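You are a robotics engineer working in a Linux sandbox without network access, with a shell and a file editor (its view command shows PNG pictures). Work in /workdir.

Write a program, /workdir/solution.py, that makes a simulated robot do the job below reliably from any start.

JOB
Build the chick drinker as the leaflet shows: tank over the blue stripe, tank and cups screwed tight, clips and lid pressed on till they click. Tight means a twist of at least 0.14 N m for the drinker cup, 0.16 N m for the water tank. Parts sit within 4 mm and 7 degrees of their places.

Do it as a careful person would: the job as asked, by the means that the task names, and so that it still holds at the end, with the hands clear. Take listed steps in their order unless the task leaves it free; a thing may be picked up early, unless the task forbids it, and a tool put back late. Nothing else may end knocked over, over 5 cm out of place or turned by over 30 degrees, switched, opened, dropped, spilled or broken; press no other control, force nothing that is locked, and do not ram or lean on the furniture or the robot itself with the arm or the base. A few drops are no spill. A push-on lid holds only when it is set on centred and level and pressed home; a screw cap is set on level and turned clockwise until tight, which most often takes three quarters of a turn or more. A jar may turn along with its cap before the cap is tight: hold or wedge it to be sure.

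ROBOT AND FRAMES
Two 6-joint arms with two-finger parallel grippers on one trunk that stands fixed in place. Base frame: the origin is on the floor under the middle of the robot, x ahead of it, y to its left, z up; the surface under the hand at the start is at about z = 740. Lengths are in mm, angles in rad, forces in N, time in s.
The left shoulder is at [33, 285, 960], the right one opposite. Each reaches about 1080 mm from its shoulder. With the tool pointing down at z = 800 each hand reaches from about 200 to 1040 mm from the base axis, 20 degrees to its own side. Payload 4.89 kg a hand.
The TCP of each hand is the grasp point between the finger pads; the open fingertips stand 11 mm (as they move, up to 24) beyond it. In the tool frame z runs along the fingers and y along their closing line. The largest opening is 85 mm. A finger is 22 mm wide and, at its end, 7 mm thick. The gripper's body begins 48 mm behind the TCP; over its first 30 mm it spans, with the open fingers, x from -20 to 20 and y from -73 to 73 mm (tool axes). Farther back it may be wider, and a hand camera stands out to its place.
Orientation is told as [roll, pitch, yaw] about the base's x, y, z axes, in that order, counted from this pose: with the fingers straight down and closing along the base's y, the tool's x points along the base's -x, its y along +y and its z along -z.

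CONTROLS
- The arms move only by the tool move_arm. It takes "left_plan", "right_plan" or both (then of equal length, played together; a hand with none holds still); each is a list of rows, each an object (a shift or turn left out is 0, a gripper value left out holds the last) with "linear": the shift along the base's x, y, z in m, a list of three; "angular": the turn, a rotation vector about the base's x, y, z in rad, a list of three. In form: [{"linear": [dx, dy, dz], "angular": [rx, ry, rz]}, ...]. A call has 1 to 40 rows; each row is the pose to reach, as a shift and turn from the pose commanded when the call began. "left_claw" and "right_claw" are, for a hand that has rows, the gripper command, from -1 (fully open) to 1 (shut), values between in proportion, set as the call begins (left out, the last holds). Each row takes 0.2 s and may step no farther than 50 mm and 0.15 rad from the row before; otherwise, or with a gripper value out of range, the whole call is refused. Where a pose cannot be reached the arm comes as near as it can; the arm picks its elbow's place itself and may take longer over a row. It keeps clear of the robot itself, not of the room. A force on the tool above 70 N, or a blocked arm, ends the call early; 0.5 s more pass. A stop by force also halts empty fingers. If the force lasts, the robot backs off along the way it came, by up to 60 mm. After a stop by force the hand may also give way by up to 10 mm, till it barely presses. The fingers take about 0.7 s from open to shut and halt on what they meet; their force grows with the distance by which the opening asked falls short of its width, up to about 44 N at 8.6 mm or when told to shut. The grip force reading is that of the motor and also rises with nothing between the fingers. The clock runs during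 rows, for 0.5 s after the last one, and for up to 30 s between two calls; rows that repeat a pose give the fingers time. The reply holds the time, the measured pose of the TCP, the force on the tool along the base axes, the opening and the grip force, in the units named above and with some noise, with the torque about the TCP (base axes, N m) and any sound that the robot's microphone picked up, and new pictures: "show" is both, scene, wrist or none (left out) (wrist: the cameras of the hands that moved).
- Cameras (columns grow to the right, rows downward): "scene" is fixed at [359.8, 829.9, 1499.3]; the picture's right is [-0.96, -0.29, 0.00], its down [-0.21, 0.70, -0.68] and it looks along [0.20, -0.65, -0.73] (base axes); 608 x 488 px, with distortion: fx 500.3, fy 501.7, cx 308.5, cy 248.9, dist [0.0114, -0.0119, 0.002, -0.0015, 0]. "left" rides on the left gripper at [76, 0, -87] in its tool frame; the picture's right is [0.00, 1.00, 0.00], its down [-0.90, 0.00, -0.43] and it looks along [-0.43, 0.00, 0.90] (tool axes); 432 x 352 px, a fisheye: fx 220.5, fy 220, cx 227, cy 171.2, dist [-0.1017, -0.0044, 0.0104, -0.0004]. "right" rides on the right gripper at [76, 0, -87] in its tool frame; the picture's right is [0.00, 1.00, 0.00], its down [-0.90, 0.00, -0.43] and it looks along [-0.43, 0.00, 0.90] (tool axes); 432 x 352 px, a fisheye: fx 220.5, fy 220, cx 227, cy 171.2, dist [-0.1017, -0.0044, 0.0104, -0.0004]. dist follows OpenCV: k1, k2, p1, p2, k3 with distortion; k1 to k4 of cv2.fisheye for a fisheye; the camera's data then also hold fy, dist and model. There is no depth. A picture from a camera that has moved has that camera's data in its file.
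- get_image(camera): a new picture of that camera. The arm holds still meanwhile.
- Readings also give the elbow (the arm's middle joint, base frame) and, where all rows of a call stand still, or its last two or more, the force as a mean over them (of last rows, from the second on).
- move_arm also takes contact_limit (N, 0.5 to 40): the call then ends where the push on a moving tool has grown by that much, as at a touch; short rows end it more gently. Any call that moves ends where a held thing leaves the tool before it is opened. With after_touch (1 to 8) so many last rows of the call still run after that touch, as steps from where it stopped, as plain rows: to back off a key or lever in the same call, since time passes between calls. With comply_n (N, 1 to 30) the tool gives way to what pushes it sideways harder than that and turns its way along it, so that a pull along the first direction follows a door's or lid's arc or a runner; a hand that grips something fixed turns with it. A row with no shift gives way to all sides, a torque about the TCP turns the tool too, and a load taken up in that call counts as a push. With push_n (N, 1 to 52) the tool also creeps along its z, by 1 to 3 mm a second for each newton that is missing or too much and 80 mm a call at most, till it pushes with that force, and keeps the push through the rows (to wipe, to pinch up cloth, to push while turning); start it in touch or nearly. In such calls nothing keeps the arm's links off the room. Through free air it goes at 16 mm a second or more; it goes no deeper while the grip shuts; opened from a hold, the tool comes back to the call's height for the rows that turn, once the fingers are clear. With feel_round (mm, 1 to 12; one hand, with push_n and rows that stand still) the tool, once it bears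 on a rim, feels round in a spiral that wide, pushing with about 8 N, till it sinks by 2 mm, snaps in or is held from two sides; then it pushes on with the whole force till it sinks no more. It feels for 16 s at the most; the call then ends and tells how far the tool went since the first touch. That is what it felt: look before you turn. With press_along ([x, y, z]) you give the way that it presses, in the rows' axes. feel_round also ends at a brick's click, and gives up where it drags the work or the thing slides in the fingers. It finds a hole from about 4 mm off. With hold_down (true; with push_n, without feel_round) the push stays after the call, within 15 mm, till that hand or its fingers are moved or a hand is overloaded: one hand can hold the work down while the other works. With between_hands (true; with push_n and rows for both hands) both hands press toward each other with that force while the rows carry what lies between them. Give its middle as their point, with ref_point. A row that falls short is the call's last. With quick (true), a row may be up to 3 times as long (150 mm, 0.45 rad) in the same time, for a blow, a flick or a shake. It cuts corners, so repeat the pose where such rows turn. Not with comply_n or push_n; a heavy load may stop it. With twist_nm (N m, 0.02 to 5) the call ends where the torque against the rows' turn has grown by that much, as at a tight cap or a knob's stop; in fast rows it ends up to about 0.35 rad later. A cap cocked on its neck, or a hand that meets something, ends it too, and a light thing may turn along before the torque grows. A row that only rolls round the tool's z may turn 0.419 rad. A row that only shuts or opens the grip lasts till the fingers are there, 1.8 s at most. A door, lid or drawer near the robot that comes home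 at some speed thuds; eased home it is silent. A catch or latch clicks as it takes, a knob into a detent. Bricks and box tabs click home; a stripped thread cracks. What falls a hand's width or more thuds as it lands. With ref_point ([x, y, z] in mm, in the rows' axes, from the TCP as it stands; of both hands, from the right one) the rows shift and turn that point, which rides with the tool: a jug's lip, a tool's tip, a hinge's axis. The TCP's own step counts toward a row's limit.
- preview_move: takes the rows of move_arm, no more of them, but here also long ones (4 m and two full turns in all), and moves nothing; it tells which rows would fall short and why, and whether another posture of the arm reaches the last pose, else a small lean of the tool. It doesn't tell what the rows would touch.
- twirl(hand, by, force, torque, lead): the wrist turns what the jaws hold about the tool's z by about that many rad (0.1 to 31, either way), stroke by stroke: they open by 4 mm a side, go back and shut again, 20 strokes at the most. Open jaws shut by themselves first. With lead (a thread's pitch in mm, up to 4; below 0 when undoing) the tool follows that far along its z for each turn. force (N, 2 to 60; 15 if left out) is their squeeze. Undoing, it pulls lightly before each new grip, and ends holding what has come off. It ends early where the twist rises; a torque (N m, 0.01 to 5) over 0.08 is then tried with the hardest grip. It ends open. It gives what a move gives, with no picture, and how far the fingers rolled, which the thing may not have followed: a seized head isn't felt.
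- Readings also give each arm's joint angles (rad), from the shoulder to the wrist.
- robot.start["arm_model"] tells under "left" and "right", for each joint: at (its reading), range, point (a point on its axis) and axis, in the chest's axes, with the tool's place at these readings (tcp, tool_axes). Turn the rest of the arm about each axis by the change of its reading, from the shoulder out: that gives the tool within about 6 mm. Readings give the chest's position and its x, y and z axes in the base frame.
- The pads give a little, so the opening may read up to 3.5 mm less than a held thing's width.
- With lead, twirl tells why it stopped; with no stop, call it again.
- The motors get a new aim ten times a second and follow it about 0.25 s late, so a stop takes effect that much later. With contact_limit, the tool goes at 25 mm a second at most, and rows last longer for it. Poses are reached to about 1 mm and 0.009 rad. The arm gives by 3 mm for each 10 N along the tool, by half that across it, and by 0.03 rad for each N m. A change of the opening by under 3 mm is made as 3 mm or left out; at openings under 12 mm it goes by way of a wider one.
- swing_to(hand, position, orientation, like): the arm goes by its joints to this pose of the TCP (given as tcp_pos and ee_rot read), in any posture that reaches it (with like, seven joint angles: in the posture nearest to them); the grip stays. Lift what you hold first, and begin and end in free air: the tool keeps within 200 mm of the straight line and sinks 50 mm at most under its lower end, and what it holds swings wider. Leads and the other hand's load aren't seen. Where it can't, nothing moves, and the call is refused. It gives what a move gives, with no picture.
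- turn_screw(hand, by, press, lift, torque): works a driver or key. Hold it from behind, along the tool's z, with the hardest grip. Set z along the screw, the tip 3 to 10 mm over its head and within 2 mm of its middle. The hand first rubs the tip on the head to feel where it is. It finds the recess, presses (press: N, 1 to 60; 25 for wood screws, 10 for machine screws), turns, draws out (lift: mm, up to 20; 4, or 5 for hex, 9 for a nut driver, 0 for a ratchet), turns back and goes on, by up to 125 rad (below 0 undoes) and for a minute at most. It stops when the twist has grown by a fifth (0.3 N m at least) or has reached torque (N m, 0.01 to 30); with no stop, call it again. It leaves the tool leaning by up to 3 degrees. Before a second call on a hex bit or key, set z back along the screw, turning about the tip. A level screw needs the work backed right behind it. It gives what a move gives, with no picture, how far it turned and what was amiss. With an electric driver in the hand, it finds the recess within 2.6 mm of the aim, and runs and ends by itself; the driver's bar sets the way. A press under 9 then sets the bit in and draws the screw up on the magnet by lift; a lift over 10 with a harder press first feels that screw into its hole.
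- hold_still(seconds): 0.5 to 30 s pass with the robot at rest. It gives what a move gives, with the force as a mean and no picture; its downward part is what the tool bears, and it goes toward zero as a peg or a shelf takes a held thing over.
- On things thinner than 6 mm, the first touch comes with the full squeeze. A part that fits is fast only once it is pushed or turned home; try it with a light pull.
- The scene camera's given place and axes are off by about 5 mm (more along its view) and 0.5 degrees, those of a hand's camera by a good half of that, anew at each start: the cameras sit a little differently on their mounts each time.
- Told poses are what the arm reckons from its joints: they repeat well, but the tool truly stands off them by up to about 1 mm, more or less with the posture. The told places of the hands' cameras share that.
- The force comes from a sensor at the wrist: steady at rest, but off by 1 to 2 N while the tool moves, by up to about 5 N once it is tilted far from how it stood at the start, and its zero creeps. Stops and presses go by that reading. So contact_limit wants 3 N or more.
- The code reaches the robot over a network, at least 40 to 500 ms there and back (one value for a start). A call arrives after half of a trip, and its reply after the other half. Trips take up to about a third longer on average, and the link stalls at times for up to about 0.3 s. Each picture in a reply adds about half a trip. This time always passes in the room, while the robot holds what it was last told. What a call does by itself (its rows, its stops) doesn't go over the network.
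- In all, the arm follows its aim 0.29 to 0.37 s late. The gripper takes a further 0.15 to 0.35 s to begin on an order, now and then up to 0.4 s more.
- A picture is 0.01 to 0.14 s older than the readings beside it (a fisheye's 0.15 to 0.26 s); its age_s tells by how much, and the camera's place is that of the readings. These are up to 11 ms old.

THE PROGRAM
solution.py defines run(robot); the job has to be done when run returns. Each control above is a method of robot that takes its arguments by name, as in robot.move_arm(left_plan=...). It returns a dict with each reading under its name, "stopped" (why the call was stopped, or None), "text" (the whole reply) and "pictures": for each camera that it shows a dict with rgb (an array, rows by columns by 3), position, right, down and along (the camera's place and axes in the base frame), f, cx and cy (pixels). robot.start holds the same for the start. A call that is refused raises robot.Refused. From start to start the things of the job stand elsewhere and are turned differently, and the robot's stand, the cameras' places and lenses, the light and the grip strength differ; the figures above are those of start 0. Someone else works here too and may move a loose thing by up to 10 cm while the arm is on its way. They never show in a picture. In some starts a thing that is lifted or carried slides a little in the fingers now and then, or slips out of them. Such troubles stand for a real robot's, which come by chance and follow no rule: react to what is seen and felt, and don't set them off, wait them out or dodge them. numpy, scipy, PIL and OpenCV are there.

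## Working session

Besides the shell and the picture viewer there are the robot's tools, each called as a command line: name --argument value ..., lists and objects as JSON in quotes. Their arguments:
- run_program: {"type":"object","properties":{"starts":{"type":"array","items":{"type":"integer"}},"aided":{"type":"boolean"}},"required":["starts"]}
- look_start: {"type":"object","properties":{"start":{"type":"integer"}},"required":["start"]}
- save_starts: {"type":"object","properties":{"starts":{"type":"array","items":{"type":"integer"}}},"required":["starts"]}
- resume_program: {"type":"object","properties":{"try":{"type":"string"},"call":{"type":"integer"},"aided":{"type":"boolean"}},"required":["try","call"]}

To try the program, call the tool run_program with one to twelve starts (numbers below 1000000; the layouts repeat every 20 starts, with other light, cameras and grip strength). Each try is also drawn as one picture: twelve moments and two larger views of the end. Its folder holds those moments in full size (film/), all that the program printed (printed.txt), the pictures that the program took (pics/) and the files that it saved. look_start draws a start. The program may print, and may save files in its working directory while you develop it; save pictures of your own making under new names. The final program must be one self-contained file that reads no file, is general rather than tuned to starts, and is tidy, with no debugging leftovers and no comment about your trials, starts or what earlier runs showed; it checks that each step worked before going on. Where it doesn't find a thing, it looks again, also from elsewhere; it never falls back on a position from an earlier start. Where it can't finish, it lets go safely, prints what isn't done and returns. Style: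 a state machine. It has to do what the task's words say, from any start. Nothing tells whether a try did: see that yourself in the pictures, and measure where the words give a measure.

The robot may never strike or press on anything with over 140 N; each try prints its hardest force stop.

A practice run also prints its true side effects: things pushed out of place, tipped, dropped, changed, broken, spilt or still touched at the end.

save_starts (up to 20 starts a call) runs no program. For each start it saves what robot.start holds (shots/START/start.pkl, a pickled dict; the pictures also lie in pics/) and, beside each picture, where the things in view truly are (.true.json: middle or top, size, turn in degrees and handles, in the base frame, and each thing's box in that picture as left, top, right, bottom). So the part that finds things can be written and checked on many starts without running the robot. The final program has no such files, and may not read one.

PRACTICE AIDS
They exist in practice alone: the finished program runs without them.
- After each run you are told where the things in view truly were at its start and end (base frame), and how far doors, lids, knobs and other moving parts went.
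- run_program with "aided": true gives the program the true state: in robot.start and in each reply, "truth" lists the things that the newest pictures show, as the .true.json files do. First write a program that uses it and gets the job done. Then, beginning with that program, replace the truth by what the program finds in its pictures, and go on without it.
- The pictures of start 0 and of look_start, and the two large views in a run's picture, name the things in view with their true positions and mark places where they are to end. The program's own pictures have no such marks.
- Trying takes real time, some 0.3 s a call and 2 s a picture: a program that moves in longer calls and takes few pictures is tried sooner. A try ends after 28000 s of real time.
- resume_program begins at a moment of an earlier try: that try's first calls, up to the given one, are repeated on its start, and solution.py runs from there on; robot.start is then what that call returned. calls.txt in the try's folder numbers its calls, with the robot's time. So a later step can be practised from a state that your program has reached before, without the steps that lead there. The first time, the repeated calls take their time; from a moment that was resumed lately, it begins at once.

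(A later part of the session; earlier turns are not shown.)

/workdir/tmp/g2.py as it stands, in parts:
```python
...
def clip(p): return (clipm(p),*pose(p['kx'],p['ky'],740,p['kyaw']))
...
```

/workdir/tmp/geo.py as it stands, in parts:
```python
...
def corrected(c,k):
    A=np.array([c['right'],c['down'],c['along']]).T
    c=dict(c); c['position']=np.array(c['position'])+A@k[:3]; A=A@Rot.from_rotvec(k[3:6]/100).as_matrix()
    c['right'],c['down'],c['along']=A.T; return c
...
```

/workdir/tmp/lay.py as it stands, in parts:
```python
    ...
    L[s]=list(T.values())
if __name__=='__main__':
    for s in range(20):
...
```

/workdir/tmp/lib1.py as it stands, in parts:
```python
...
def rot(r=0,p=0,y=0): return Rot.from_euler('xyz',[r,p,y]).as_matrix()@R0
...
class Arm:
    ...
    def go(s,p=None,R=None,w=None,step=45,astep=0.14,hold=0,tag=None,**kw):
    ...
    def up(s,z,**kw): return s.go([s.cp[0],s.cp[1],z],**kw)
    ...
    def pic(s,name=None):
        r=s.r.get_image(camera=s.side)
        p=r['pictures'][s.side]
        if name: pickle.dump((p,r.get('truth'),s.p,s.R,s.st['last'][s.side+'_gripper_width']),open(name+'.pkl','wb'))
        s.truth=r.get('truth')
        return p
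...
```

```bash
mkdir -p /workdir/src && cd /workdir && cat > src/a_geometry.py <<'E'
"""Builds the chick drinker in the order of the leaflet.

The hand cameras find the parts by colour and shape, are calibrated on them, and measure each part
and its seat by their edges just before use. A part that no arm can take straight to its seat is
first set down within better reach. The work is a state machine, see Job. Lengths are in mm.
"""
import enum
import functools
import re
from dataclasses import dataclass

import cv2
import numpy as np
from scipy.spatial.transform import Rotation
import builtins, pickle, time  #DBG
LOG = open('log.txt', 'w')  #DBG
np.set_printoptions(precision=2, suppress=True, linewidth=200)  #DBG
def log(*a): builtins.print(*a, file=LOG, flush=True)  #DBG

TABLE = 740.0
UP = np.array([0.0, 0.0, 1.0])
TOOL_DOWN = np.diag([-1.0, 1.0, -1.0])
norm = np.linalg.norm


# ------------------------------------------------------------------------------------ geometry

def turned(vector):
    """The rotation matrix of a rotation vector."""
    return Rotation.from_rotvec(vector).as_matrix()


def turn_of(matrix):
    """The rotation vector of a rotation matrix."""
    return Rotation.from_matrix(matrix).as_rotvec()


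def wrapped(angle):
    return (angle + np.pi) % (2 * np.pi) - np.pi


class Frame:
    """A rigid pose: an origin, and three axes as the columns of a matrix."""

    def __init__(self, origin=(0, 0, 0), axes=np.eye(3)):
        self.origin = np.array(origin, float)
        self.axes = np.array(axes, float)

    @staticmethod
    def upright(x, y, z, yaw=0.0):
        cos, sin = np.cos(yaw), np.sin(yaw)
        return Frame((x, y, z), [[cos, -sin, 0], [sin, cos, 0], [0, 0, 1]])

    def __mul__(self, other):
        return Frame(self.outer(other.origin), self.axes @ other.axes)

    def inverse(self):
        return Frame(self.inner(np.zeros(3)), self.axes.T)

    def outer(self, points):
        return points @ self.axes.T + self.origin

    def inner(self, points):
        return (points - self.origin) @ self.axes

    def shifted(self, by):
        return Frame(self.origin + by, self.axes)

    def nudged(self, twist):
        """This pose after a shift and a turn, both in its own axes."""
        return self * Frame(twist[:3], turned(twist[3:]))

    @property
    def yaw(self):
        return np.arctan2(-self.axes[0, 1], self.axes[1, 1])

    @property
    def tilt(self):
        return np.arccos(min(1.0, abs(self.axes[2, 2])))
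    def __repr__(self): return '<%.1f %.1f %.1f y%.3f t%.3f>' % (*self.origin, self.yaw, self.tilt)  #DBG


def tool_pose(x, y, z, yaw):
    return Frame.upright(x, y, z, yaw) * Frame(axes=TOOL_DOWN)


class Box:
    """A block between the given bounds; foot tells whether its lowest edges show."""

    def __init__(self, x, y, z, foot=False):
        self.low, self.high = np.sort(np.array([x, y, z], float)).T
        points, tangents = [], []
        for axis, length in enumerate(self.high - self.low):
            if length < 5:
                continue
            count = int(min(length / 2.5, 10 + length / 12))
            for first in (self.low, self.high):
                for second in (self.low, self.high):
                    line = np.empty((count, 3))
                    line[:, axis] = np.linspace(self.low[axis] + 2, self.high[axis] - 2, count)
                    line[:, axis - 1], line[:, axis - 2] = first[axis - 1], second[axis - 2]
                    if foot or line[0, 2] > self.low[2]:
                        points.append(line)
                        tangents.append(np.tile(np.eye(3)[axis], (count, 1)))
        self.lines = np.vstack(points), np.vstack(tangents)

    def edges(self, eye):
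        """Points on the edges that an eye may see, and the edges' directions there."""
        return self.lines

    def passage(self, points, ways):
        """The fractions of their ways at which rays from points enter and leave the solid."""
        first, second = (self.low + 0.1 - points) / ways, (self.high - 0.1 - points) / ways
        return np.minimum(first, second).max(1), np.maximum(first, second).min(1)

    def flat_distance(self, points):
        """The signed distance from the solid's outline as seen from above."""
        beyond = np.maximum(self.low - points, points - self.high)[..., :2]
        return norm(np.maximum(beyond, 0), axis=-1) + np.minimum(beyond.max(-1), 0)


class Drum:
    """An upright cylinder; bore is the radius of its open mouth, foot as for Box."""

    def __init__(self, radius, z, x=0.0, y=0.0, bore=0.0, foot=False):
        self.radius, self.middle = radius, np.array([x, y], float)
        self.low = np.array([x - radius, y - radius, z[0]])
        self.high = np.array([x + radius, y + radius, z[1]])
        self.rims = [(radius, z[1])] + [(bore, z[1])] * (bore > 0) + [(radius, z[0])] * foot

    def edges(self, eye):
        points, tangents = [], []
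        angles = np.linspace(0, 2 * np.pi, 4 * int(3 + self.radius / 3), endpoint=False)
        ring = np.c_[np.cos(angles), np.sin(angles)]
        for radius, z in self.rims:
            points.append(np.c_[self.middle + radius * ring, np.full(len(ring), z)])
            tangents.append(np.cross(UP, np.c_[ring, np.zeros(len(ring))]))
        way = eye[:2] - self.middle
        heights = np.arange(self.low[2] + 2.5, self.high[2] - 2, 2 + self.high[2] / 50)
        if norm(way) > 1.5 * self.radius:
            for side in (-1, 1):
                angle = np.arctan2(way[1], way[0]) + side * np.arccos(self.radius / norm(way))
                flank = self.middle + self.radius * np.array([np.cos(angle), np.sin(angle)])
                points.append(np.c_[np.tile(flank, (len(heights), 1)), heights])
                tangents.append(np.tile(UP, (len(heights), 1)))
        return np.vstack(points), np.vstack(tangents)

    def passage(self, points, ways):
        start, way = points[:, :2] - self.middle, ways[:, :2]
        square, mixed = (way * way).sum(1), (start * way).sum(1)
        root = np.sqrt(mixed ** 2 - square * ((start * start).sum(1) - (self.radius - 0.1) ** 2))
        first = (self.low[2] + 0.1 - points[:, 2]) / ways[:, 2]
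        second = (self.high[2] - 0.1 - points[:, 2]) / ways[:, 2]
        return (np.maximum((-mixed - root) / square, np.minimum(first, second)),
                np.minimum((root - mixed) / square, np.maximum(first, second)))

    def flat_distance(self, points):
        return norm(points[..., :2] - self.middle, axis=-1) - self.radius


def solid_distance(solid, points):
    """The distance of points from a box or drum, below zero inside it."""
    flat = solid.flat_distance(points)
    upright = np.maximum(solid.low[2] - points[..., 2], points[..., 2] - solid.high[2])
    outside = np.hypot(np.maximum(flat, 0), np.maximum(upright, 0))
    return outside + np.minimum(np.maximum(flat, upright), 0)


# --------------------------------------------------------------------------------- the things

@dataclass(frozen=True)
class Mark:
    """A colour expected at height z: within the solid (band None) or in a band round it."""
    colour: str
    z: float
    solids: tuple
    band: tuple = None
    weight: float = 1.0


@dataclass(frozen=True)
class Grip:
    """The jaws' gap, the fingertips' height over the foot, and the place and turn on the part."""
    width: float
    tips: float
    along: float = 0.0
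    turn: float = 0.0


@dataclass(frozen=True, eq=False)
class Kind:
    """A sort of thing, about the middle of its foot. It looks the same after a turn by period,
    which is 0 if it is round. The first grip is the one to assemble it with."""
    name: str
    count: int
    period: float
    solids: tuple
    marks: tuple
    grips: tuple = ()

    @functools.cached_property
    def bounds(self):
        low = np.min([solid.low for solid in self.solids], 0)
        return Box(*np.c_[low, np.max([solid.high for solid in self.solids], 0)])

    @property
    def height(self):
        return self.bounds.high[2]


def on_table(colour, *slices):
    """Marks for solids of one colour, sliced at given heights, with bare table round them."""
    marks = [Mark(colour, z, solids) for z, *solids in slices]
    return (*marks, *(Mark('table', z, solids, (3, 11), 1 / len(slices)) for z, *solids in slices))


def both(size):
    return -size, size


SADDLES, BLUE_STUD, BRASS_STUDS = (-80, 80), -122, (-40, 40, 120)
FULL, HALF, ROUND = 2 * np.pi, np.pi, 0.0


def define_kinds():
    base, stripe = Box(both(150), both(50), (0, 40)), Box((-140, -104), both(40), (39, 40.2))
    saddles = []
    for x in SADDLES:
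        span = (x - 7, x + 7)
        saddles += [Box(span, both(36.5), (39, 42)), Box(span, both(11.5), (39, 56))]
        for side in (-1, 1):
            saddles += [Box(span, (11.5 * side, 18 * side), (40, 78)),
                        Drum(3.9, (41, 44), x, 28 * side)]
    yield Kind('stand', 1, FULL, (base, stripe, *saddles),
               (Mark('light', 40, [Box((-60, 60), both(45), (0, 40))]), Mark('blue', 40, [stripe]),
                Mark('table', 30, [base], (4, 16), 0.7)))

    steps = [Box((z / 2 - 3, 195), both(210), (z - 38, z)) for z in range(38, 267, 38)]
    print_ = Box((0, 45), both(210), (0, 1))
    yield Kind('leaflet', 1, FULL, (*steps, Box((-3, 60), both(210), (0, 10))),
               (Mark('paper', 0, [print_]), Mark('table', 0, [Box((-20, -4), both(210), (0, 1))]),
                *(Mark('table', 0, [Box((-5, 20), (218 * side, 245 * side), (0, 1))], None, 0.7)
                  for side in (-1, 1))))

    tube, blue = Box(both(160), both(11), (0, 22)), Drum(5.9, (21, 30), BLUE_STUD)
    studs = [Drum(4.8, (21, 28), x) for x in BRASS_STUDS]
    ribs = [Box((66.5 * end, 72.5 * end), (10 * side, 14 * side), (0, 22))
            for end in (-1, 1) for side in (-1, 1)]
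    yield Kind('pipe', 1, FULL, (tube, blue, *studs, *ribs),
               (*on_table('light', (20, tube)), Mark('blue', 27, [blue], None, 0.3)),
               (Grip(22, 3.5),))

    bridge = Box(both(7), both(22.5), (15, 19), foot=True)
    legs = [Box(both(7), (18.5 * side, 22.5 * side), (0, 19)) for side in (-1, 1)]
    yield Kind('clip', 2, HALF, (bridge, *legs), on_table('black', (16, bridge)),
               (Grip(45, 5), Grip(14, 5, turn=HALF / 2)))

    head, spigot = Box((-2, 18), both(12), (0, 24)), Box((-18, -1), both(7.8), (4.2, 19.8), True)
    yield Kind('plug', 2, FULL, (head, spigot), on_table('grey', (14, head, spigot)),
               (Grip(24, 3, along=10), Grip(36, 4, turn=HALF / 2)))

    bowl = Drum(25, (13, 38), bore=22.4, foot=True)
    yield Kind('cup', 3, ROUND, (bowl, Drum(11, (0, 14))), on_table('red', (16, bowl), (36, bowl)),
               (Grip(50, 20),))

    disc, stem = Drum(15, (0, 12.5)), Drum(6.3, (12, 42))
    yield Kind('float', 3, ROUND, (disc, stem), on_table('yellow', (7, disc)), (Grip(12.7, 26.5),))

    barrel = Drum(27, (14, 140), bore=24)
    yield Kind('tank', 1, ROUND, (barrel, Drum(14, (0, 15))),
               (*on_table('pale', (25, barrel)), Mark('pale', 135, [barrel])), (Grip(54, 112),))

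    collar, basket = Drum(27, (24, 40), bore=23.5), Drum(23, (0, 25))
    yield Kind('strainer', 1, ROUND, (collar, basket),
               on_table('green', (8, basket), (38, collar)), (Grip(54, 26.5),))

    cover, knob = Drum(27, (6, 10)), Drum(9, (9, 28))
    yield Kind('lid', 1, ROUND, (cover, knob, Drum(22, (0, 7))), on_table('blue', (8, cover)),
               (Grip(18, 14.5),))


KINDS = {kind.name: kind for kind in define_kinds()}


class Thing:
    """One thing and where it is: on the table, or borne by a host (a thing or an arm)."""

    def __init__(self, kind, pose):
        self.kind, self.host, self.offset = kind, None, pose

    @property
    def pose(self):
        return self.host.pose * self.offset if self.host else self.offset

    @pose.setter
    def pose(self, pose):
        self.offset = self.host.pose.inverse() * pose if self.host else pose

    def attach(self, host, pose=None):
        pose = pose or self.pose
        self.host = host
        self.pose = pose

    def rests_on(self, other):
        return self is other or isinstance(self.host, Thing) and self.host.rests_on(other)

    def distance(self, points):
        """The distance of each point from the thing; rough where all of them are far off."""
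        points = self.pose.inner(points)
        rough = solid_distance(self.kind.bounds, points)
        if rough.min() > 110:
            return rough
        return np.min([solid_distance(solid, points) for solid in self.kind.solids], 0)

    def hides(self, points, eye):
        """Which of the points the thing hides from the eye."""
        pose = self.pose
        points = pose.inner(points)
        ways = pose.inner(eye) - points

        def blocks(solid):
            with np.errstate(all='ignore'):
                enter, leave = solid.passage(points, ways)
            return (leave > np.maximum(enter, 0)) & (enter < 1)

        rough = blocks(self.kind.bounds)
        return np.any([blocks(solid) for solid in self.kind.solids], 0) if rough.any() else rough
    def __repr__(self): return self.kind.name + repr(self.pose)  #DBG


def fingertip(width):
    """How far the fingertips stand beyond the TCP at this opening."""
    return float(np.interp(width, (21, 42, 64, 85), (23.6, 21.6, 17.5, 11)))


@functools.lru_cache(64)
def finger_balls(width):
    """Balls (x, y, z, radius) in the tool frame that cover the fingers and the palm."""
    gap, tip = width / 2, fingertip(width)
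    joint = np.array([gap + 22, tip - 53])
    knuckle = np.array([52 + 0.08 * width, -65 - 0.25 * width])
    finger = [(x, gap + 3.5, tip - back, 5) for x in (-7, 0, 7) for back in (4.5, 13, 22, 31)]
    finger += [(x, *place, 13) for x in (-5, 5)
               for place in ((gap + 12, tip - 42), joint, (joint + knuckle) / 2, knuckle)]
    finger.append((0, gap / 2 + 14, tip / 2 - 68, 20))
    finger = np.array(finger)
    return np.vstack([finger, finger * (1, -1, 1, 1), (0, 0, -90, 41)])


BODY_BALLS = np.array([(0, 0, -125, 43), (0, 0, -165, 43), (0, 0, -205, 43), (0, 0, -242, 62),
                       (78, 0, -100, 28), (55, 0, -128, 24), (-42, 0, -150, 30)], float)
E
cat > src/b_vision.py <<'E'


# -------------------------------------------------------------------------------------- seeing

def ramp(value, none, full):
    return np.clip((value - none) / (full - none), 0, 1)


class Camera:
    """What is learnt of one hand camera: the error of its told place, and the table's tint."""

    def __init__(self):
        self.error = Frame()
        self.tints = []


class View:
    """One picture of a hand camera, with the fingers as they stood."""

    def __init__(self, camera, picture, tool, width):
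        self.camera, self.lens = camera, picture
        axes = np.array([picture[axis] for axis in ('right', 'down', 'along')]).T
        self.told = Frame(picture['position'], Rotation.from_matrix(axes).as_matrix())
        self.image = cv2.GaussianBlur(picture['rgb'].astype(np.float32), (0, 0), 0.6)
        red, green, blue = cv2.split(np.log(cv2.GaussianBlur(self.image, (0, 0), 0.5) + 4))
        self.tint = cv2.merge([red - green, blue - green, green])
        balls = finger_balls(round(width))
        self.fingers = tool.outer(balls[:, :3]), balls[:, 3]
        self.colours = {}
        if tool.origin[2] > TABLE + 200:
            self.note_table_tint()

    @property
    def pose(self):
        return self.told * self.camera.error

    def project(self, points):
        """The pixels at which points appear, and whether they lie within the fisheye's field."""
        x, y, z = np.moveaxis(self.pose.inner(points), -1, 0)
        aside = np.hypot(x, y) + 1e-9
        angle = np.arctan2(aside, z)
        scale = angle * np.polyval([*self.lens['dist'][::-1], 1], angle * angle) / aside
        column = x * scale * self.lens['f'] + self.lens['cx']
        row = y * scale * self.lens['fy'] + self.lens['cy']
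        rows, columns = self.image.shape[:2]
        within = (angle < 1.0) & (abs(column - columns / 2) < columns / 2 - 5)
        return np.stack([column, row], -1), within & (abs(row - rows / 2) < rows / 2 - 5)

    @staticmethod
    def sample(image, pixels):
        """The image's values at a two-dimensional array of pixels."""
        return cv2.remap(image, pixels.astype(np.float32), None, cv2.INTER_LINEAR)

    @functools.cached_property
    def unmasked(self):
        """An image that is 1 where the room shows and 0 where the gripper does."""
        image = np.ones(self.image.shape[:2], np.float32)
        around = np.array(np.meshgrid(*[(-1, -0.5, 0, 0.5, 1)] * 3)).reshape(3, -1).T + 1e-6
        around /= norm(around, axis=1, keepdims=True)
        for middle, radius in zip(*self.fingers):
            pixels = self.project(middle + (radius + 3) * around)[0]
            cv2.fillConvexPoly(image, cv2.convexHull(pixels.astype(np.int32)), 0)
        return image

    def shows(self, points, things):
        """Which points lie in the picture, hidden neither by the fingers nor by the things."""
        eye = self.pose.origin
        shown = self.project(points)[1]
        middles, radii = self.fingers
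        length = norm(points - eye, axis=1, keepdims=True)
        ahead = (points - eye) / length @ (middles - eye).T
        slack = (radii + 1) ** 2 - (((middles - eye) ** 2).sum(1) - ahead ** 2)
        shown &= ~((slack > 0) & (ahead - np.sqrt(abs(slack)) < length)).any(1)
        for thing in things:
            if shown.any():
                shown[shown] = ~thing.hides(points[shown], eye)
        return shown

    def note_table_tint(self):
        x, y = np.meshgrid(np.arange(450, 900, 10), np.arange(-350, 550, 10))
        pixels, within = self.project(np.dstack([x, y, np.full(x.shape, TABLE)]))
        within &= self.sample(self.unmasked, pixels) > 0.5
        if within.sum() > 500:
            self.camera.tints.append(np.median(self.sample(self.tint, pixels)[within], 0))

    def colour(self, name):
        """An image of how much each pixel has the named colour, judged against the table's."""
        if not self.colours:
            red, blue, light = cv2.split(self.tint - np.median(self.camera.tints, 0))
            plain = ramp(np.hypot(red + 0.28, blue - 0.38), 0.4, 0.25)
            table = ramp(np.hypot(red, blue), 0.3, 0.18) * ramp(abs(light), 0.9, 0.6)
            self.colours = {key: image.astype(np.float32) for key, image in dict(
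                table=table,
                red=ramp(red, 0.25, 0.5),
                yellow=ramp(blue, -0.3, -0.55) * ramp(red, 0.3, 0.15) * ramp(light, -0.3, 0),
                green=ramp(red, -0.55, -0.85) * ramp(blue, 0.5, 0.25),
                blue=ramp(red, -0.4, -0.65) * ramp(blue, 0.5, 0.75),
                black=plain * ramp(light, 0.25, -0.15),
                grey=plain * ramp(light, -0.8, -0.3) * ramp(light, 0.9, 0.6),
                pale=plain * ramp(light, -0.8, -0.3),
                light=plain * ramp(light, 0.1, 0.4),
                paper=(1 - table) * ramp(light, 0, 0.5)).items()}
        return self.colours[name]


class TopView:
    """Pictures laid over each other as seen from straight above, within a window (x0, x1, y0, y1)."""
    CELL = 2.5

    def __init__(self, views, window):
        self.views = views
        self.x, self.y = np.meshgrid(np.arange(*window[:2], self.CELL),
                                     np.arange(*window[2:], self.CELL), indexing='ij')
        self.sights, self.layers = {}, {}

    def layer(self, colour, z):
        """How much each cell at height z over the table has the colour; nearer views count more."""
        if z not in self.sights:
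            points = np.dstack([self.x, self.y, np.full(self.x.shape, TABLE + z)])
            self.sights[z] = []
            for view in self.views:
                pixels, within = view.project(points)
                nearness = (400 / norm(points - view.pose.origin, axis=-1)) ** 4
                weight = within * view.sample(view.unmasked, pixels) * nearness
                self.sights[z].append((view, pixels.astype(np.float32), weight.astype(np.float32)))
        if (colour, z) not in self.layers:
            total = sum(weight * view.sample(view.colour(colour), pixels)
                        for view, pixels, weight in self.sights[z])
            weights = sum(weight for _, _, weight in self.sights[z])
            self.layers[colour, z] = (total + 0.003) / (weights + 0.01)
        return self.layers[colour, z]

    def likeness(self, kind, yaw):
        """How well the kind's marks agree with the pictures at each cell, from 0 to 1."""
        score = 1.0
        for mark in kind.marks:
            size = max(norm(np.maximum(-solid.low, solid.high)[:2]) for solid in mark.solids)
            count = int((size + 16) / self.CELL)
            steps = np.arange(-count, count + 1) * self.CELL
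            x, y = np.meshgrid(steps, steps, indexing='ij')
            points = Frame.upright(0, 0, 0, yaw).inner(np.dstack([x, y, 0 * x]))
            distance = np.min([solid.flat_distance(points) for solid in mark.solids], 0)
            near, far = mark.band or (-np.inf, -1)
            kernel = np.clip(np.minimum(distance - near, far - distance) / self.CELL + 0.5, 0, 1)
            share = cv2.filter2D(self.layer(mark.colour, mark.z), -1, kernel / kernel.sum(),
                                 borderType=cv2.BORDER_REPLICATE)
            score = score * (1 - mark.weight + mark.weight * share)
        return score

    def find(self, kind, least=0.25):
        """Pairs of likeness and pose for the places where such a thing may stand, best first."""
        step = max(0.04, 4 / norm(kind.bounds.high[:2]))
        yaws = np.arange(0, kind.period, step) if kind.period else [0.0]
        best, best_yaw = np.zeros(self.x.shape), np.zeros(self.x.shape)
        for yaw in np.arange(-0.6, 0.6, 0.025) if kind.name == 'leaflet' else yaws:
            score = self.likeness(kind, yaw)
            best_yaw[score > best] = yaw
            best = np.maximum(best, score)
        found = []
        while best.max() > least and len(found) < kind.count + 3:
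            cell = np.unravel_index(best.argmax(), best.shape)
            pose = Frame.upright(self.x[cell], self.y[cell], TABLE, best_yaw[cell])
            found.append((best[cell], pose))
            apart = np.hypot(self.x - self.x[cell], self.y - self.y[cell])
            best[apart < norm(kind.bounds.high[:2]) + 10] = 0
        return found

    def is_bare(self, x, y, radius):
        """Whether the table was seen bare in a circle."""
        circle = np.hypot(self.x - x, self.y - y) < radius
        return self.layer('table', 0)[circle].mean() > 0.8


# How far a fit may shift (mm) and turn (rad) a thing, along and about its own axes.
SLIDING = np.array([8, 8, 0, 0, 0, 0.2])
SEATED = np.array([3, 3, 0, 0, 0, 0.01])
HELD = np.array([4, 0.3, 4, 0.003, 0.08, 0.01])
MOUNTED_CAMERA = np.array([4, 4, 4, 0.01, 0.01, 0.01])


class Outline:
    """The edge points of a thing, and of all it bears, that a view should show."""

    def __init__(self, view, root, things):
        self.view, self.root = view, root
        points, tangents = [], []
        for thing in things:
            if thing.rests_on(root):
                pose = thing.pose
                for solid in thing.kind.solids:
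                    places, ways = solid.edges(pose.inner(view.pose.origin))
                    points.append(pose.outer(places))
                    tangents.append(ways @ pose.axes.T)
        points, tangents = np.vstack(points), np.vstack(tangents)
        pixels = view.project(points)[0]
        along = view.project(points + tangents)[0] - pixels
        length = norm(along, axis=1)
        shown = view.shows(points, things) & (length > 0.25)
        self.points, self.pixels = points[shown], pixels[shown]
        self.along = along[shown] / length[shown, None]
        self.across = self.along[:, ::-1] * (-1, 1)
        flow = [view.project(self.points + 0.1 * axis)[0] - self.pixels for axis in np.eye(3)]
        self.flow = 10 * np.stack([(way * self.across).sum(1) for way in flow], 1)

    def __len__(self):
        return len(self.points)

    def lever(self, frame):
        """How many pixels across its edge each point moves for each twist of the frame."""
        moment = np.cross(self.points - frame.origin, self.flow)
        return np.hstack([self.flow @ frame.axes, moment @ frame.axes])

    def contrast(self, reach):
        """Offsets across the edges, in half pixels up to reach, and the contrast at each."""
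        offsets = np.arange(-reach - 1, reach + 1.1, 0.5)
        line = self.pixels[:, None] + offsets[:, None] * self.across[:, None]
        profile = sum(self.view.sample(self.view.image, line + aside * self.along[:, None])
                      for aside in (-1, 0, 1)) / 3
        return offsets[1:-1], norm(profile[:, 2:] - profile[:, :-2], axis=-1)

    def misses(self, reach):
        """How many pixels off each point the clearest edge lies; NaN where there is none."""
        offsets, contrast = self.contrast(reach)
        peak = contrast[:, 1:-1].argmax(1) + 1
        before, top, after = (contrast[np.arange(len(peak)), peak + step] for step in (-1, 0, 1))
        fine = 0.25 * (before - after) / np.minimum(before - 2 * top + after, -1e-6)
        return np.where((top >= before) & (top >= after) & (top > 5), offsets[peak] + fine, np.nan)

    def agreement(self):
        """The share of the points that have an edge close by."""
        return float(np.mean(abs(self.misses(1.5)) < 0.9)) if len(self) >= 12 else 0.0


def scan(view, thing, things, freedom):
    """Moves the thing to the best match of its edges, on a grid over the freest three twists."""
    outline = Outline(view, thing, things)
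    if len(outline) < 12:
        return
    lever = outline.lever(thing.pose)
    sway = freedom * np.sqrt((lever ** 2).mean(0))
    counts = np.minimum(sway, 12).round().astype(int) * (sway >= np.sort(sway)[-3])
    grids = [np.arange(-count, count + 1) * size / max(pixels, 1e-9)
             for count, size, pixels in zip(counts, freedom, sway)]
    twists = np.array(np.meshgrid(*grids)).reshape(6, -1).T
    offsets, contrast = outline.contrast(30)
    index = np.clip(np.round((twists @ lever.T - offsets[0]) * 2), 0, len(offsets) - 1).astype(int)
    score = np.sqrt(np.minimum(contrast, 40))[np.arange(len(outline)), index].mean(1)
    score -= 0.05 * ((twists / np.maximum(freedom, 1e-9)) ** 2).sum(1)
    thing.pose = thing.pose.nudged(twists[score.argmax()])


def adjust(views, movers, things, freedom, cameras=(), reaches=(2.5, 2, 1.5, 1.5)):
    """Fits the movers' poses, and the cameras' errors, to the edges in the views."""
    unknowns = [*movers, *cameras]
    spread = np.concatenate([freedom] * len(movers) + [MOUNTED_CAMERA] * len(cameras))
    spread[5:6 * len(movers):6] *= [bool(thing.kind.period) for thing in movers]
    moved = np.zeros(len(spread))
    for reach in reaches:
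        rows, misses = [np.zeros((0, len(spread)))], [np.zeros(0)]
        for view in views:
            for index, thing in enumerate(movers):
                outline = Outline(view, thing, things)
                if len(outline) >= 12:
                    row = np.zeros((len(outline), len(unknowns), 6))
                    row[:, index] = outline.lever(thing.pose)
                    if cameras:
                        row[:, unknowns.index(view.camera)] = -outline.lever(view.pose)
                    rows.append(row.reshape(len(outline), -1) * spread)
                    misses.append(outline.misses(reach))
        rows, misses = np.vstack(rows), np.concatenate(misses)
        rows, misses = rows[np.isfinite(misses)], misses[np.isfinite(misses)]
        step = np.zeros(len(spread))
        for _ in range(5):
            weights = 1 / (1 + ((misses - rows @ step) / (reach / 3)) ** 2)
            step = np.linalg.solve(rows.T * weights @ rows + np.eye(len(step)),
                                   rows.T @ (weights * misses) - moved)
        moved += step
        for unknown, twist in zip(unknowns, (step * spread).reshape(-1, 6)):
            if unknown in cameras:
                unknown.error = unknown.error.nudged(twist)
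            else:
                unknown.pose = unknown.pose.nudged(twist)


def measure(view, thing, things, freedom):
    """Fits one thing to a view and tells how well its edges then agree."""
    freedom = freedom * (1, 1, 1, 1, 1, bool(thing.kind.period))
    scan(view, thing, things, freedom)
    adjust([view], [thing], things, freedom)
    return Outline(view, thing, things).agreement()
E
cat > tmp/collect.py <<'E'
import numpy as np, pickle
exec(open('/workdir/tmp/lib1.py').read()) if False else None
E
python - <<'E'
lib=open('/workdir/tmp/lib1.py').read()
open('/workdir/solution.py','w').write(lib+'''
def run(robot):
    st={'last':robot.start}; out=[]
    A={s:Arm(robot,s,st) for s in ('left','right')}
    def view(a,x,y,z,yaw,w=85):
        a.yaw(yaw); a.go([x,y,z],rot(0,0,yaw),hold=2,w=w); p=a.pic()
        out.append((a.side,p,a.p,a.R,st['last'][a.side+'_gripper_width'],a.truth))
    R,L=A['right'],A['left']
    R.up(1060); L.up(1060)
    L.go([450,560,1060])
    for v in ((520,0,0),(740,-50,.3),(820,-330,0),(680,-230,-2.0),(520,-320,0)): view(R,v[0],v[1],1060,v[2])
    R.go([450,-560,1060])
    for v in ((520,470,0),(720,380,2.0),(820,480,0),(760,150,-.3),(520,150,0)): view(L,v[0],v[1],1060,v[2])
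    pickle.dump(out,open('views.pkl','wb'))
''')
E
```

```text
(no output)
```

run_program --starts '[2,4,7,12,15,18]' --aided true

```text
start 2: the program ran to its end; ended at 38 s after 24 calls; force stops 0; side effects: none; picture: runs/014_start2/film.png
truly, at the start (base frame, mm): square pipe middle [375.0, 31.0, 755.0], turned -122.0 degrees; end plug middle [652.0, 430.0, 752.0], turned 21.0 degrees; end plug middle [504.0, 489.0, 752.0], turned -143.0 degrees; cup float middle [813.0, 34.0, 761.0], turned 8.0 degrees; cup float middle [567.0, -7.0, 761.0], turned 86.0 degrees; cup float middle [887.0, -235.0, 761.0], turned -104.0 degrees; tank strainer middle [702.0, -338.0, 760.0], turned -5.0 degrees; saddle clip middle [830.0, 317.0, 749.0], turned 110.0 degrees; saddle clip middle [785.0, 183.0, 749.0], turned -119.0 degrees; drinker cup middle [560.0, 198.0, 759.0], turned -24.0 degrees; drinker cup middle [787.0, -88.0, 759.0], turned -24.0 degrees; drinker cup middle [684.0, -74.0, 759.0], turned 166.0 degrees; water tank middle [550.0, 77.0, 810.0], turned -90.0 degrees; tank lid middle [594.0, 538.0, 754.0], turned -165.0 degrees; drinker stand middle [685.0, 130.0, 779.0], turned -90.0 degrees
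truly, at the end (base frame, mm): square pipe middle [375.0, 31.0, 755.0], turned -122.0 degrees; end plug middle [652.0, 430.0, 752.0], turned 21.0 degrees; end plug middle [504.0, 489.0, 752.0], turned -143.0 degrees; cup float middle [813.0, 34.0, 761.0], turned 8.0 degrees; cup float middle [567.0, -7.0, 761.0], turned 86.0 degrees; cup float middle [887.0, -235.0, 761.0], turned -104.0 degrees; tank strainer middle [702.0, -338.0, 760.0], turned -5.0 degrees; saddle clip middle [830.0, 317.0, 749.0], turned 110.0 degrees; saddle clip middle [785.0, 183.0, 749.0], turned -119.0 degrees; drinker cup middle [560.0, 198.0, 759.0], turned -24.0 degrees; drinker cup middle [787.0, -88.0, 759.0], turned -24.0 degrees; drinker cup middle [684.0, -74.0, 759.0], turned 166.0 degrees; water tank middle [550.0, 77.0, 810.0], turned -90.0 degrees; tank lid middle [594.0, 538.0, 754.0], turned -165.0 degrees; drinker stand middle [685.0, 130.0, 779.0], turned -90.0 degrees

start 4: the program ran to its end; ended at 47 s after 24 calls; force stops 0; side effects: none; picture: runs/014_start4/film.png
truly, at the start (base frame, mm): square pipe middle [557.0, 224.0, 755.0], turned -174.0 degrees; end plug middle [898.0, 472.0, 752.0], turned -60.0 degrees; end plug middle [603.0, 505.0, 752.0], turned 122.0 degrees; cup float middle [614.0, 14.0, 761.0], turned -129.0 degrees; cup float middle [719.0, 93.0, 761.0], turned 68.0 degrees; cup float middle [866.0, -23.0, 761.0], turned -78.0 degrees; tank strainer middle [942.0, 153.0, 760.0], turned 10.0 degrees; saddle clip middle [747.0, 142.0, 749.0], turned 102.0 degrees; saddle clip middle [977.0, 352.0, 749.0], turned -95.0 degrees; drinker cup middle [722.0, 5.0, 759.0], turned 101.0 degrees; drinker cup middle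 [746.0, -269.0, 759.0], turned -154.0 degrees; drinker cup middle [953.0, -287.0, 759.0], turned 52.0 degrees; water tank middle [905.0, -153.0, 810.0], turned 52.0 degrees; tank lid middle [705.0, 387.0, 754.0], turned -28.0 degrees; drinker stand middle [835.0, 230.0, 779.0], turned -90.0 degrees
truly, at the end (base frame, mm): square pipe middle [557.0, 224.0, 755.0], turned -174.0 degrees; end plug middle [898.0, 472.0, 752.0], turned -60.0 degrees; end plug middle [603.0, 505.0, 752.0], turned 122.0 degrees; cup float middle [614.0, 14.0, 761.0], turned -129.0 degrees; cup float middle [719.0, 93.0, 761.0], turned 68.0 degrees; cup float middle [866.0, -23.0, 761.0], turned -78.0 degrees; tank strainer middle [942.0, 153.0, 760.0], turned 10.0 degrees; saddle clip middle [747.0, 142.0, 749.0], turned 102.0 degrees; saddle clip middle [977.0, 352.0, 749.0], turned -95.0 degrees; drinker cup middle [722.0, 5.0, 759.0], turned 101.0 degrees; drinker cup middle [746.0, -269.0, 759.0], turned -154.0 degrees; drinker cup middle [953.0, -287.0, 759.0], turned 52.0 degrees; water tank middle [905.0, -153.0, 810.0], turned 52.0 degrees; tank lid middle [705.0, 387.0, 754.0], turned -28.0 degrees; drinker stand middle [835.0, 230.0, 779.0], turned -90.0 degrees

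start 7: the program ran to its end; ended at 43 s after 24 calls; force stops 0; side effects: none; picture: runs/014_start7/film.png
truly, at the start (base frame, mm): square pipe middle [704.0, 64.0, 755.0], turned -86.0 degrees; end plug middle [966.0, 192.0, 752.0], turned 137.0 degrees; end plug middle [690.0, 381.0, 752.0], turned 119.0 degrees; cup float middle [589.0, 69.0, 761.0], turned -67.0 degrees; cup float middle [855.0, -400.0, 761.0], turned -169.0 degrees; cup float middle [627.0, -396.0, 761.0], turned 76.0 degrees; tank strainer middle [790.0, -195.0, 760.0], turned 157.0 degrees; saddle clip middle [961.0, 62.0, 749.0], turned -28.0 degrees; saddle clip middle [781.0, 363.0, 749.0], turned 161.0 degrees; drinker cup middle [876.0, -267.0, 759.0], turned 146.0 degrees; drinker cup middle [891.0, -161.0, 759.0], turned -116.0 degrees; drinker cup middle [639.0, -216.0, 759.0], turned 108.0 degrees; water tank middle [1027.0, -277.0, 810.0], turned -143.0 degrees; tank lid middle [868.0, 348.0, 754.0], turned 116.0 degrees; drinker stand middle [835.0, 80.0, 779.0], turned -90.0 degrees
truly, at the end (base frame, mm): square pipe middle [704.0, 64.0, 755.0], turned -86.0 degrees; end plug middle [966.0, 192.0, 752.0], turned 137.0 degrees; end plug middle [690.0, 381.0, 752.0], turned 119.0 degrees; cup float middle [589.0, 69.0, 761.0], turned -67.0 degrees; cup float middle [855.0, -400.0, 761.0], turned -169.0 degrees; cup float middle [627.0, -396.0, 761.0], turned 76.0 degrees; tank strainer middle [790.0, -195.0, 760.0], turned 157.0 degrees; saddle clip middle [961.0, 62.0, 749.0], turned -28.0 degrees; saddle clip middle [781.0, 363.0, 749.0], turned 161.0 degrees; drinker cup middle [876.0, -267.0, 759.0], turned 146.0 degrees; drinker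 cup middle [891.0, -161.0, 759.0], turned -116.0 degrees; drinker cup middle [639.0, -216.0, 759.0], turned 108.0 degrees; water tank middle [1027.0, -277.0, 810.0], turned -143.0 degrees; tank lid middle [868.0, 348.0, 754.0], turned 116.0 degrees; drinker stand middle [835.0, 80.0, 779.0], turned -90.0 degrees

start 12: the program ran to its end; ended at 38 s after 24 calls; force stops 0; side effects: none; picture: runs/014_start12/film.png
truly, at the start (base frame, mm): square pipe middle [727.0, 279.0, 755.0], turned -92.0 degrees; end plug middle [876.0, 603.0, 752.0], turned 147.0 degrees; end plug middle [956.0, 302.0, 752.0], turned -155.0 degrees; cup float middle [642.0, -47.0, 761.0], turned -58.0 degrees; cup float middle [749.0, 77.0, 761.0], turned 83.0 degrees; cup float middle [720.0, -93.0, 761.0], turned -136.0 degrees; tank strainer middle [749.0, 3.0, 760.0], turned 142.0 degrees; saddle clip middle [641.0, 425.0, 749.0], turned -41.0 degrees; saddle clip middle [824.0, 495.0, 749.0], turned 174.0 degrees; drinker cup middle [868.0, -130.0, 759.0], turned -11.0 degrees; drinker cup middle [982.0, 189.0, 759.0], turned 95.0 degrees; drinker cup middle [882.0, -50.0, 759.0], turned 168.0 degrees; water tank middle [657.0, -263.0, 810.0], turned 27.0 degrees; tank lid middle [1103.0, 424.0, 754.0], turned -89.0 degrees; drinker stand middle [835.0, 230.0, 779.0], turned -90.0 degrees
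truly, at the end (base frame, mm): square pipe middle [727.0, 279.0, 755.0], turned -92.0 degrees; end plug middle [876.0, 603.0, 752.0], turned 147.0 degrees; end plug middle [956.0, 302.0, 752.0], turned -155.0 degrees; cup float middle [642.0, -47.0, 761.0], turned -58.0 degrees; cup float middle [749.0, 77.0, 761.0], turned 83.0 degrees; cup float middle [720.0, -93.0, 761.0], turned -136.0 degrees; tank strainer middle [749.0, 3.0, 760.0], turned 142.0 degrees; saddle clip middle [641.0, 425.0, 749.0], turned -41.0 degrees; saddle clip middle [824.0, 495.0, 749.0], turned 174.0 degrees; drinker cup middle [868.0, -130.0, 759.0], turned -11.0 degrees; drinker cup middle [982.0, 189.0, 759.0], turned 95.0 degrees; drinker cup middle [882.0, -50.0, 759.0], turned 168.0 degrees; water tank middle [657.0, -263.0, 810.0], turned 27.0 degrees; tank lid middle [1103.0, 424.0, 754.0], turned -89.0 degrees; drinker stand middle [835.0, 230.0, 779.0], turned -90.0 degrees

start 15: the program ran to its end; ended at 38 s after 24 calls; force stops 0; side effects: none; picture: runs/014_start15/film.png
truly, at the start (base frame, mm): square pipe middle [586.0, 277.0, 755.0], turned 117.0 degrees; end plug middle [917.0, 303.0, 752.0], turned 102.0 degrees; end plug middle [757.0, 468.0, 752.0], turned 114.0 degrees; cup float middle [596.0, -47.0, 761.0], turned -107.0 degrees; cup float middle [661.0, -320.0, 761.0], turned -24.0 degrees; cup float middle [915.0, -288.0, 761.0], turned -163.0 degrees; tank strainer middle [892.0, -109.0, 760.0], turned -30.0 degrees; saddle clip middle [763.0, 284.0, 749.0], turned -160.0 degrees; saddle clip middle [903.0, 453.0, 749.0], turned 8.0 degrees; drinker cup middle [701.0, -402.0, 759.0], turned 0.0 degrees; drinker cup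 middle [746.0, -183.0, 759.0], turned 60.0 degrees; drinker cup middle [660.0, -248.0, 759.0], turned 65.0 degrees; water tank middle [880.0, 144.0, 810.0], turned 2.0 degrees; tank lid middle [823.0, 298.0, 754.0], turned 98.0 degrees; drinker stand middle [785.0, 80.0, 779.0], turned -90.0 degrees
truly, at the end (base frame, mm): square pipe middle [586.0, 277.0, 755.0], turned 117.0 degrees; end plug middle [917.0, 303.0, 752.0], turned 102.0 degrees; end plug middle [757.0, 468.0, 752.0], turned 114.0 degrees; cup float middle [596.0, -47.0, 761.0], turned -107.0 degrees; cup float middle [661.0, -320.0, 761.0], turned -24.0 degrees; cup float middle [915.0, -288.0, 761.0], turned -163.0 degrees; tank strainer middle [892.0, -109.0, 760.0], turned -30.0 degrees; saddle clip middle [763.0, 284.0, 749.0], turned -160.0 degrees; saddle clip middle [903.0, 453.0, 749.0], turned 8.0 degrees; drinker cup middle [701.0, -402.0, 759.0], turned 0.0 degrees; drinker cup middle [746.0, -183.0, 759.0], turned 60.0 degrees; drinker cup middle [660.0, -248.0, 759.0], turned 65.0 degrees; water tank middle [880.0, 144.0, 810.0], turned 2.0 degrees; tank lid middle [823.0, 298.0, 754.0], turned 98.0 degrees; drinker stand middle [785.0, 80.0, 779.0], turned -90.0 degrees

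start 18: the program ran to its end; ended at 41 s after 24 calls; force stops 0; side effects: none; picture: runs/014_start18/film.png
truly, at the start (base frame, mm): square pipe middle [740.0, 172.0, 755.0], turned -92.0 degrees; end plug middle [742.0, 401.0, 752.0], turned -153.0 degrees; end plug middle [991.0, 480.0, 752.0], turned -118.0 degrees; cup float middle [696.0, -129.0, 761.0], turned 4.0 degrees; cup float middle [589.0, -98.0, 761.0], turned -44.0 degrees; cup float middle [757.0, -48.0, 761.0], turned -109.0 degrees; tank strainer middle [952.0, -8.0, 760.0], turned -100.0 degrees; saddle clip middle [797.0, 287.0, 749.0], turned 57.0 degrees; saddle clip middle [674.0, 390.0, 749.0], turned 21.0 degrees; drinker cup middle [660.0, 33.0, 759.0], turned 54.0 degrees; drinker cup middle [878.0, -149.0, 759.0], turned 93.0 degrees; drinker cup middle [860.0, -244.0, 759.0], turned 86.0 degrees; water tank middle [853.0, 20.0, 810.0], turned 68.0 degrees; tank lid middle [876.0, 506.0, 754.0], turned -93.0 degrees; drinker stand middle [885.0, 230.0, 779.0], turned -90.0 degrees
truly, at the end (base frame, mm): square pipe middle [740.0, 172.0, 755.0], turned -92.0 degrees; end plug middle [742.0, 401.0, 752.0], turned -153.0 degrees; end plug middle [991.0, 480.0, 752.0], turned -118.0 degrees; cup float middle [696.0, -129.0, 761.0], turned 4.0 degrees; cup float middle [589.0, -98.0, 761.0], turned -44.0 degrees; cup float middle [757.0, -48.0, 761.0], turned -109.0 degrees; tank strainer middle [952.0, -8.0, 760.0], turned -100.0 degrees; saddle clip middle [797.0, 287.0, 749.0], turned 57.0 degrees; saddle clip middle [674.0, 390.0, 749.0], turned 21.0 degrees; drinker cup middle [660.0, 33.0, 759.0], turned 54.0 degrees; drinker cup middle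 [878.0, -149.0, 759.0], turned 93.0 degrees; drinker cup middle [860.0, -244.0, 759.0], turned 86.0 degrees; water tank middle [853.0, 20.0, 810.0], turned 68.0 degrees; tank lid middle [876.0, 506.0, 754.0], turned -93.0 degrees
```

```bash
cd /workdir && cat > build.sh <<'E'
#!/bin/bash
# build.sh dev|final : joins src/*.py into solution.py; final drops the #DBG lines
cd /workdir
cat src/[a-e]_*.py > tmp/dev.py
if [ "$1" = final ]; then grep -v '#DBG' tmp/dev.py > solution.py; elif [ "$1" = dev ]; then cp tmp/dev.py solution.py; fi
E
chmod +x build.sh; ./build.sh
cat > tmp/t_det.py <<'E'
import sys,os,time; os.chdir('/workdir/tmp'); sys.path.insert(0,'.')
from dev import *
import pickle
def load(s):
    raw=pickle.load(open(f'/workdir/runs/014_start{s}/views.pkl','rb')); cams={k:Camera() for k in('left','right')}
    views=[View(cams[a],p,Frame(t,R),w) for a,p,t,R,w,_ in raw]
    T={}
    for r in raw:
        for t in r[5]: T[(t['name'],tuple(t['centre']))]=t
    return cams,views,list(T.values())
def truth(T,name): return [t for t in T if t['name'].split()[-1]==name]
if __name__=='__main__':
  for s in (2,4,7,12,15,18):
    cams,views,T=load(s); t0=time.time(); top=TopView(views,(280,1260,-520,760)); print('start',s)
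    for k in KINDS.values():
        F=top.find(k,0.12); tt=truth(T,k.name); o=[]
        for sc,p in F:
            d=[(np.hypot(*(p.origin[:2]-t['centre'][:2])),t) for t in tt]; d,t=min(d,key=lambda x:x[0]) if d else (999,None)
            if k.name=='leaflet': o.append(f"{sc:.2f}{p} {t and (t['centre'],t['yaw'])}")
            elif d<20: o.append(f"{sc:.2f}(d{d:.0f}"+(f" a{np.degrees(wrapped(p.yaw-np.radians(t['yaw']))):.0f})" if k.period else ')'))
            else: o.append(f"FALSE{sc:.2f}({p.origin[0]:.0f},{p.origin[1]:.0f})")
        print('  ',k.name,*o)
    print('  time',round(time.time()-t0,1))
E
python tmp/t_det.py
```

```text
start 2
   stand 0.57(d2 a0) FALSE0.16(360,758)
   leaflet 0.72<892.5 30.0 740.0 y-0.100 t0.000> ([988.0, 16.0, 873.0], -93.0) 0.42<357.5 62.5 740.0 y-0.575 t0.000> ([988.0, 16.0, 873.0], -93.0) 0.41<1095.0 755.0 740.0 y0.025 t0.000> ([988.0, 16.0, 873.0], -93.0) 0.39<1112.5 -520.0 740.0 y-0.050 t0.000> ([988.0, 16.0, 873.0], -93.0)
   pipe 0.45(d1 a0) FALSE0.27(892,-35) FALSE0.26(902,138) FALSE0.25(280,-520)
   clip 0.71(d3 a-3) 0.53(d5 a177) FALSE0.33(655,420) FALSE0.32(508,485) FALSE0.24(1112,-332)
   plug FALSE0.81(335,725) FALSE0.74(280,730) 0.71(d3 a0) FALSE0.71(352,690) FALSE0.66(280,685)
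   cup 0.42(d4) 0.36(d0) 0.34(d4)
   float 0.53(d2) 0.46(d6) 0.32(d12) FALSE0.20(910,-255) FALSE0.19(280,510) FALSE0.19(840,18)
   tank FALSE0.60(362,690) 0.49(d3) FALSE0.43(425,758) FALSE0.38(408,672)
   strainer 0.25(d5)
   lid 0.63(d5) FALSE0.15(280,520) FALSE0.14(715,272) FALSE0.14(280,-380)
  time 15.2
start 4
   stand 0.58(d2 a0) FALSE0.17(342,605) FALSE0.16(335,435) FALSE0.15(332,-338)
   leaflet 0.58<1032.5 135.0 740.0 y-0.075 t0.000> ([1136.0, 95.0, 873.0], -91.0) 0.38<777.5 287.5 740.0 y0.025 t0.000> ([1136.0, 95.0, 873.0], -91.0) 0.31<1050.0 -162.5 740.0 y0.150 t0.000> ([1136.0, 95.0, 873.0], -91.0) 0.22<1147.5 410.0 740.0 y-0.600 t0.000> ([1136.0, 95.0, 873.0], -91.0)
   pipe 0.42(d2 a-0) FALSE0.28(398,590) FALSE0.27(1035,202) FALSE0.26(362,758)
   clip 0.58(d5 a-177) 0.55(d4 a5) FALSE0.48(888,468) FALSE0.35(598,498) FALSE0.32(1070,752)
   plug 0.81(d1 a7) 0.77(d4 a5) FALSE0.75(395,582) FALSE0.75(460,540) FALSE0.74(425,630)
   cup 0.46(d3) 0.37(d5) 0.37(d4)
   float 0.46(d9) 0.43(d7) 0.39(d13) 0.28(d19) FALSE0.19(625,-5) FALSE0.18(742,102)
   tank FALSE0.47(432,52) 0.46(d10) FALSE0.45(385,575) FALSE0.44(450,565)
   strainer 0.34(d1)
   lid 0.56(d3) FALSE0.15(865,370) FALSE0.13(812,372)
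  time 13.9
start 7
   stand 0.59(d2 a0) FALSE0.16(320,-505) FALSE0.16(315,688) FALSE0.16(332,448)
   leaflet 0.74<1010.0 27.5 740.0 y0.025 t0.000> ([1114.0, 32.0, 873.0], -88.0) 0.50<677.5 82.5 740.0 y0.100 t0.000> ([1114.0, 32.0, 873.0], -88.0) 0.31<1042.5 -267.5 740.0 y0.225 t0.000> ([1114.0, 32.0, 873.0], -88.0) 0.31<1110.0 307.5 740.0 y-0.600 t0.000> ([1114.0, 32.0, 873.0], -88.0)
   pipe 0.40(d2 a1) FALSE0.28(358,540) FALSE0.27(355,-432) FALSE0.25(712,-110)
   clip 0.63(d1 a4) 0.58(d4 a-176) FALSE0.38(952,190) FALSE0.34(680,378) FALSE0.34(895,725)
   plug 0.76(d3 a-2) FALSE0.73(425,-82) FALSE0.71(400,672) FALSE0.66(460,435) FALSE0.65(438,-112)
   cup 0.37(d3) 0.33(d7) 0.32(d2)
   float 0.45(d7) 0.33(d8) 0.31(d15) 0.20(d19) FALSE0.15(648,-405) FALSE0.14(842,-380)
   tank FALSE0.58(408,665) FALSE0.51(482,668) 0.48(d17) FALSE0.36(375,438)
   strainer 0.21(d5)
   lid 0.63(d1) FALSE0.14(870,215)
  time 13.7
start 12
   stand 0.61(d4 a0) FALSE0.20(1058,292) FALSE0.17(330,640) FALSE0.16(335,452)
   leaflet 0.67<1027.5 95.0 740.0 y-0.025 t0.000> ([1127.0, 94.0, 873.0], -91.0) 0.50<707.5 265.0 740.0 y-0.025 t0.000> ([1127.0, 94.0, 873.0], -91.0) 0.26<1090.0 -195.0 740.0 y0.500 t0.000> ([1127.0, 94.0, 873.0], -91.0) 0.16<625.0 -180.0 740.0 y0.050 t0.000> ([1127.0, 94.0, 873.0], -91.0)
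   pipe 0.39(d2 a0) FALSE0.28(365,528) FALSE0.27(1020,-22) FALSE0.27(365,700)
   clip 0.77(d3 a1) 0.54(d3 a177) FALSE0.49(875,592) FALSE0.36(952,302) FALSE0.26(1122,430)
   plug FALSE0.77(430,72) FALSE0.74(462,582) FALSE0.72(400,578) 0.70(d4 a7) FALSE0.69(462,538)
   cup 0.39(d0) 0.38(d8) 0.36(d8)
   float 0.39(d10) 0.36(d12) 0.36(d9) FALSE0.18(710,-75) FALSE0.15(662,-60) FALSE0.14(768,62)
   tank FALSE0.41(385,572) FALSE0.36(412,758) FALSE0.35(570,758) FALSE0.34(432,55)
   strainer 0.32(d3)
   lid 0.53(d2) FALSE0.19(875,365) FALSE0.12(818,370)
  time 13.5
start 15
   stand 0.56(d4 a0) FALSE0.16(282,-520) FALSE0.16(280,670) FALSE0.16(280,430)
   leaflet 0.49<960.0 -15.0 740.0 y0.050 t0.000> ([1071.0, -66.0, 873.0], -83.0) 0.48<567.5 255.0 740.0 y0.450 t0.000> ([1071.0, -66.0, 873.0], -83.0) 0.30<1005.0 -310.0 740.0 y0.225 t0.000> ([1071.0, -66.0, 873.0], -83.0) 0.27<1200.0 432.5 740.0 y0.050 t0.000> ([1071.0, -66.0, 873.0], -83.0)
   pipe 0.34(d4 a-0) FALSE0.30(305,-455) FALSE0.29(310,538) FALSE0.23(505,428)
   clip 0.52(d3 a-8) 0.37(d5 a179) FALSE0.37(848,722) FALSE0.34(750,460) FALSE0.33(908,298)
   plug FALSE0.77(378,-78) FALSE0.76(352,665) 0.71(d1 a-8) 0.68(d3 a4) FALSE0.65(425,675)
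   cup 0.38(d8) 0.37(d7) 0.29(d3)
   float 0.40(d8) 0.38(d11) 0.36(d14) FALSE0.25(895,-282) FALSE0.19(582,-28) FALSE0.15(675,-340)
   tank FALSE0.59(360,658) FALSE0.50(435,660) FALSE0.33(990,-235) FALSE0.33(468,718)
   strainer 0.26(d4)
   lid 0.53(d2)
  time 14.0
start 18
   stand 0.60(d7 a-2) FALSE0.18(358,558) FALSE0.17(360,-330) FALSE0.17(358,758)
   leaflet 0.66<1027.5 165.0 740.0 y-0.050 t0.000> ([1132.0, 160.0, 873.0], -94.0) 0.53<717.5 122.5 740.0 y0.025 t0.000> ([1132.0, 160.0, 873.0], -94.0) 0.28<1140.0 440.0 740.0 y-0.600 t0.000> ([1132.0, 160.0, 873.0], -94.0) 0.23<1050.0 -132.5 740.0 y0.225 t0.000> ([1132.0, 160.0, 873.0], -94.0)
   pipe 0.44(d7 a0) FALSE0.28(405,638) FALSE0.28(930,232) FALSE0.27(1018,68)
   clip 0.64(d5 a-2) FALSE0.41(978,462) 0.32(d5 a-8) FALSE0.25(802,-425) FALSE0.21(838,-422)
   plug 0.73(d5 a12) FALSE0.55(475,55) 0.52(d1 a5) FALSE0.50(440,578) FALSE0.46(670,388)
   cup 0.47(d6) 0.46(d6) 0.37(d5)
   float 0.46(d6) 0.41(d12) 0.36(d6) FALSE0.18(735,-60) FALSE0.16(712,-118) FALSE0.15(578,-122)
   tank 0.48(d12) FALSE0.33(405,538) FALSE0.33(408,15) FALSE0.33(1052,360)
   strainer 0.15(d5)
   lid 0.58(d5) FALSE0.20(925,360) FALSE0.12(878,370)
  time 13.7
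```

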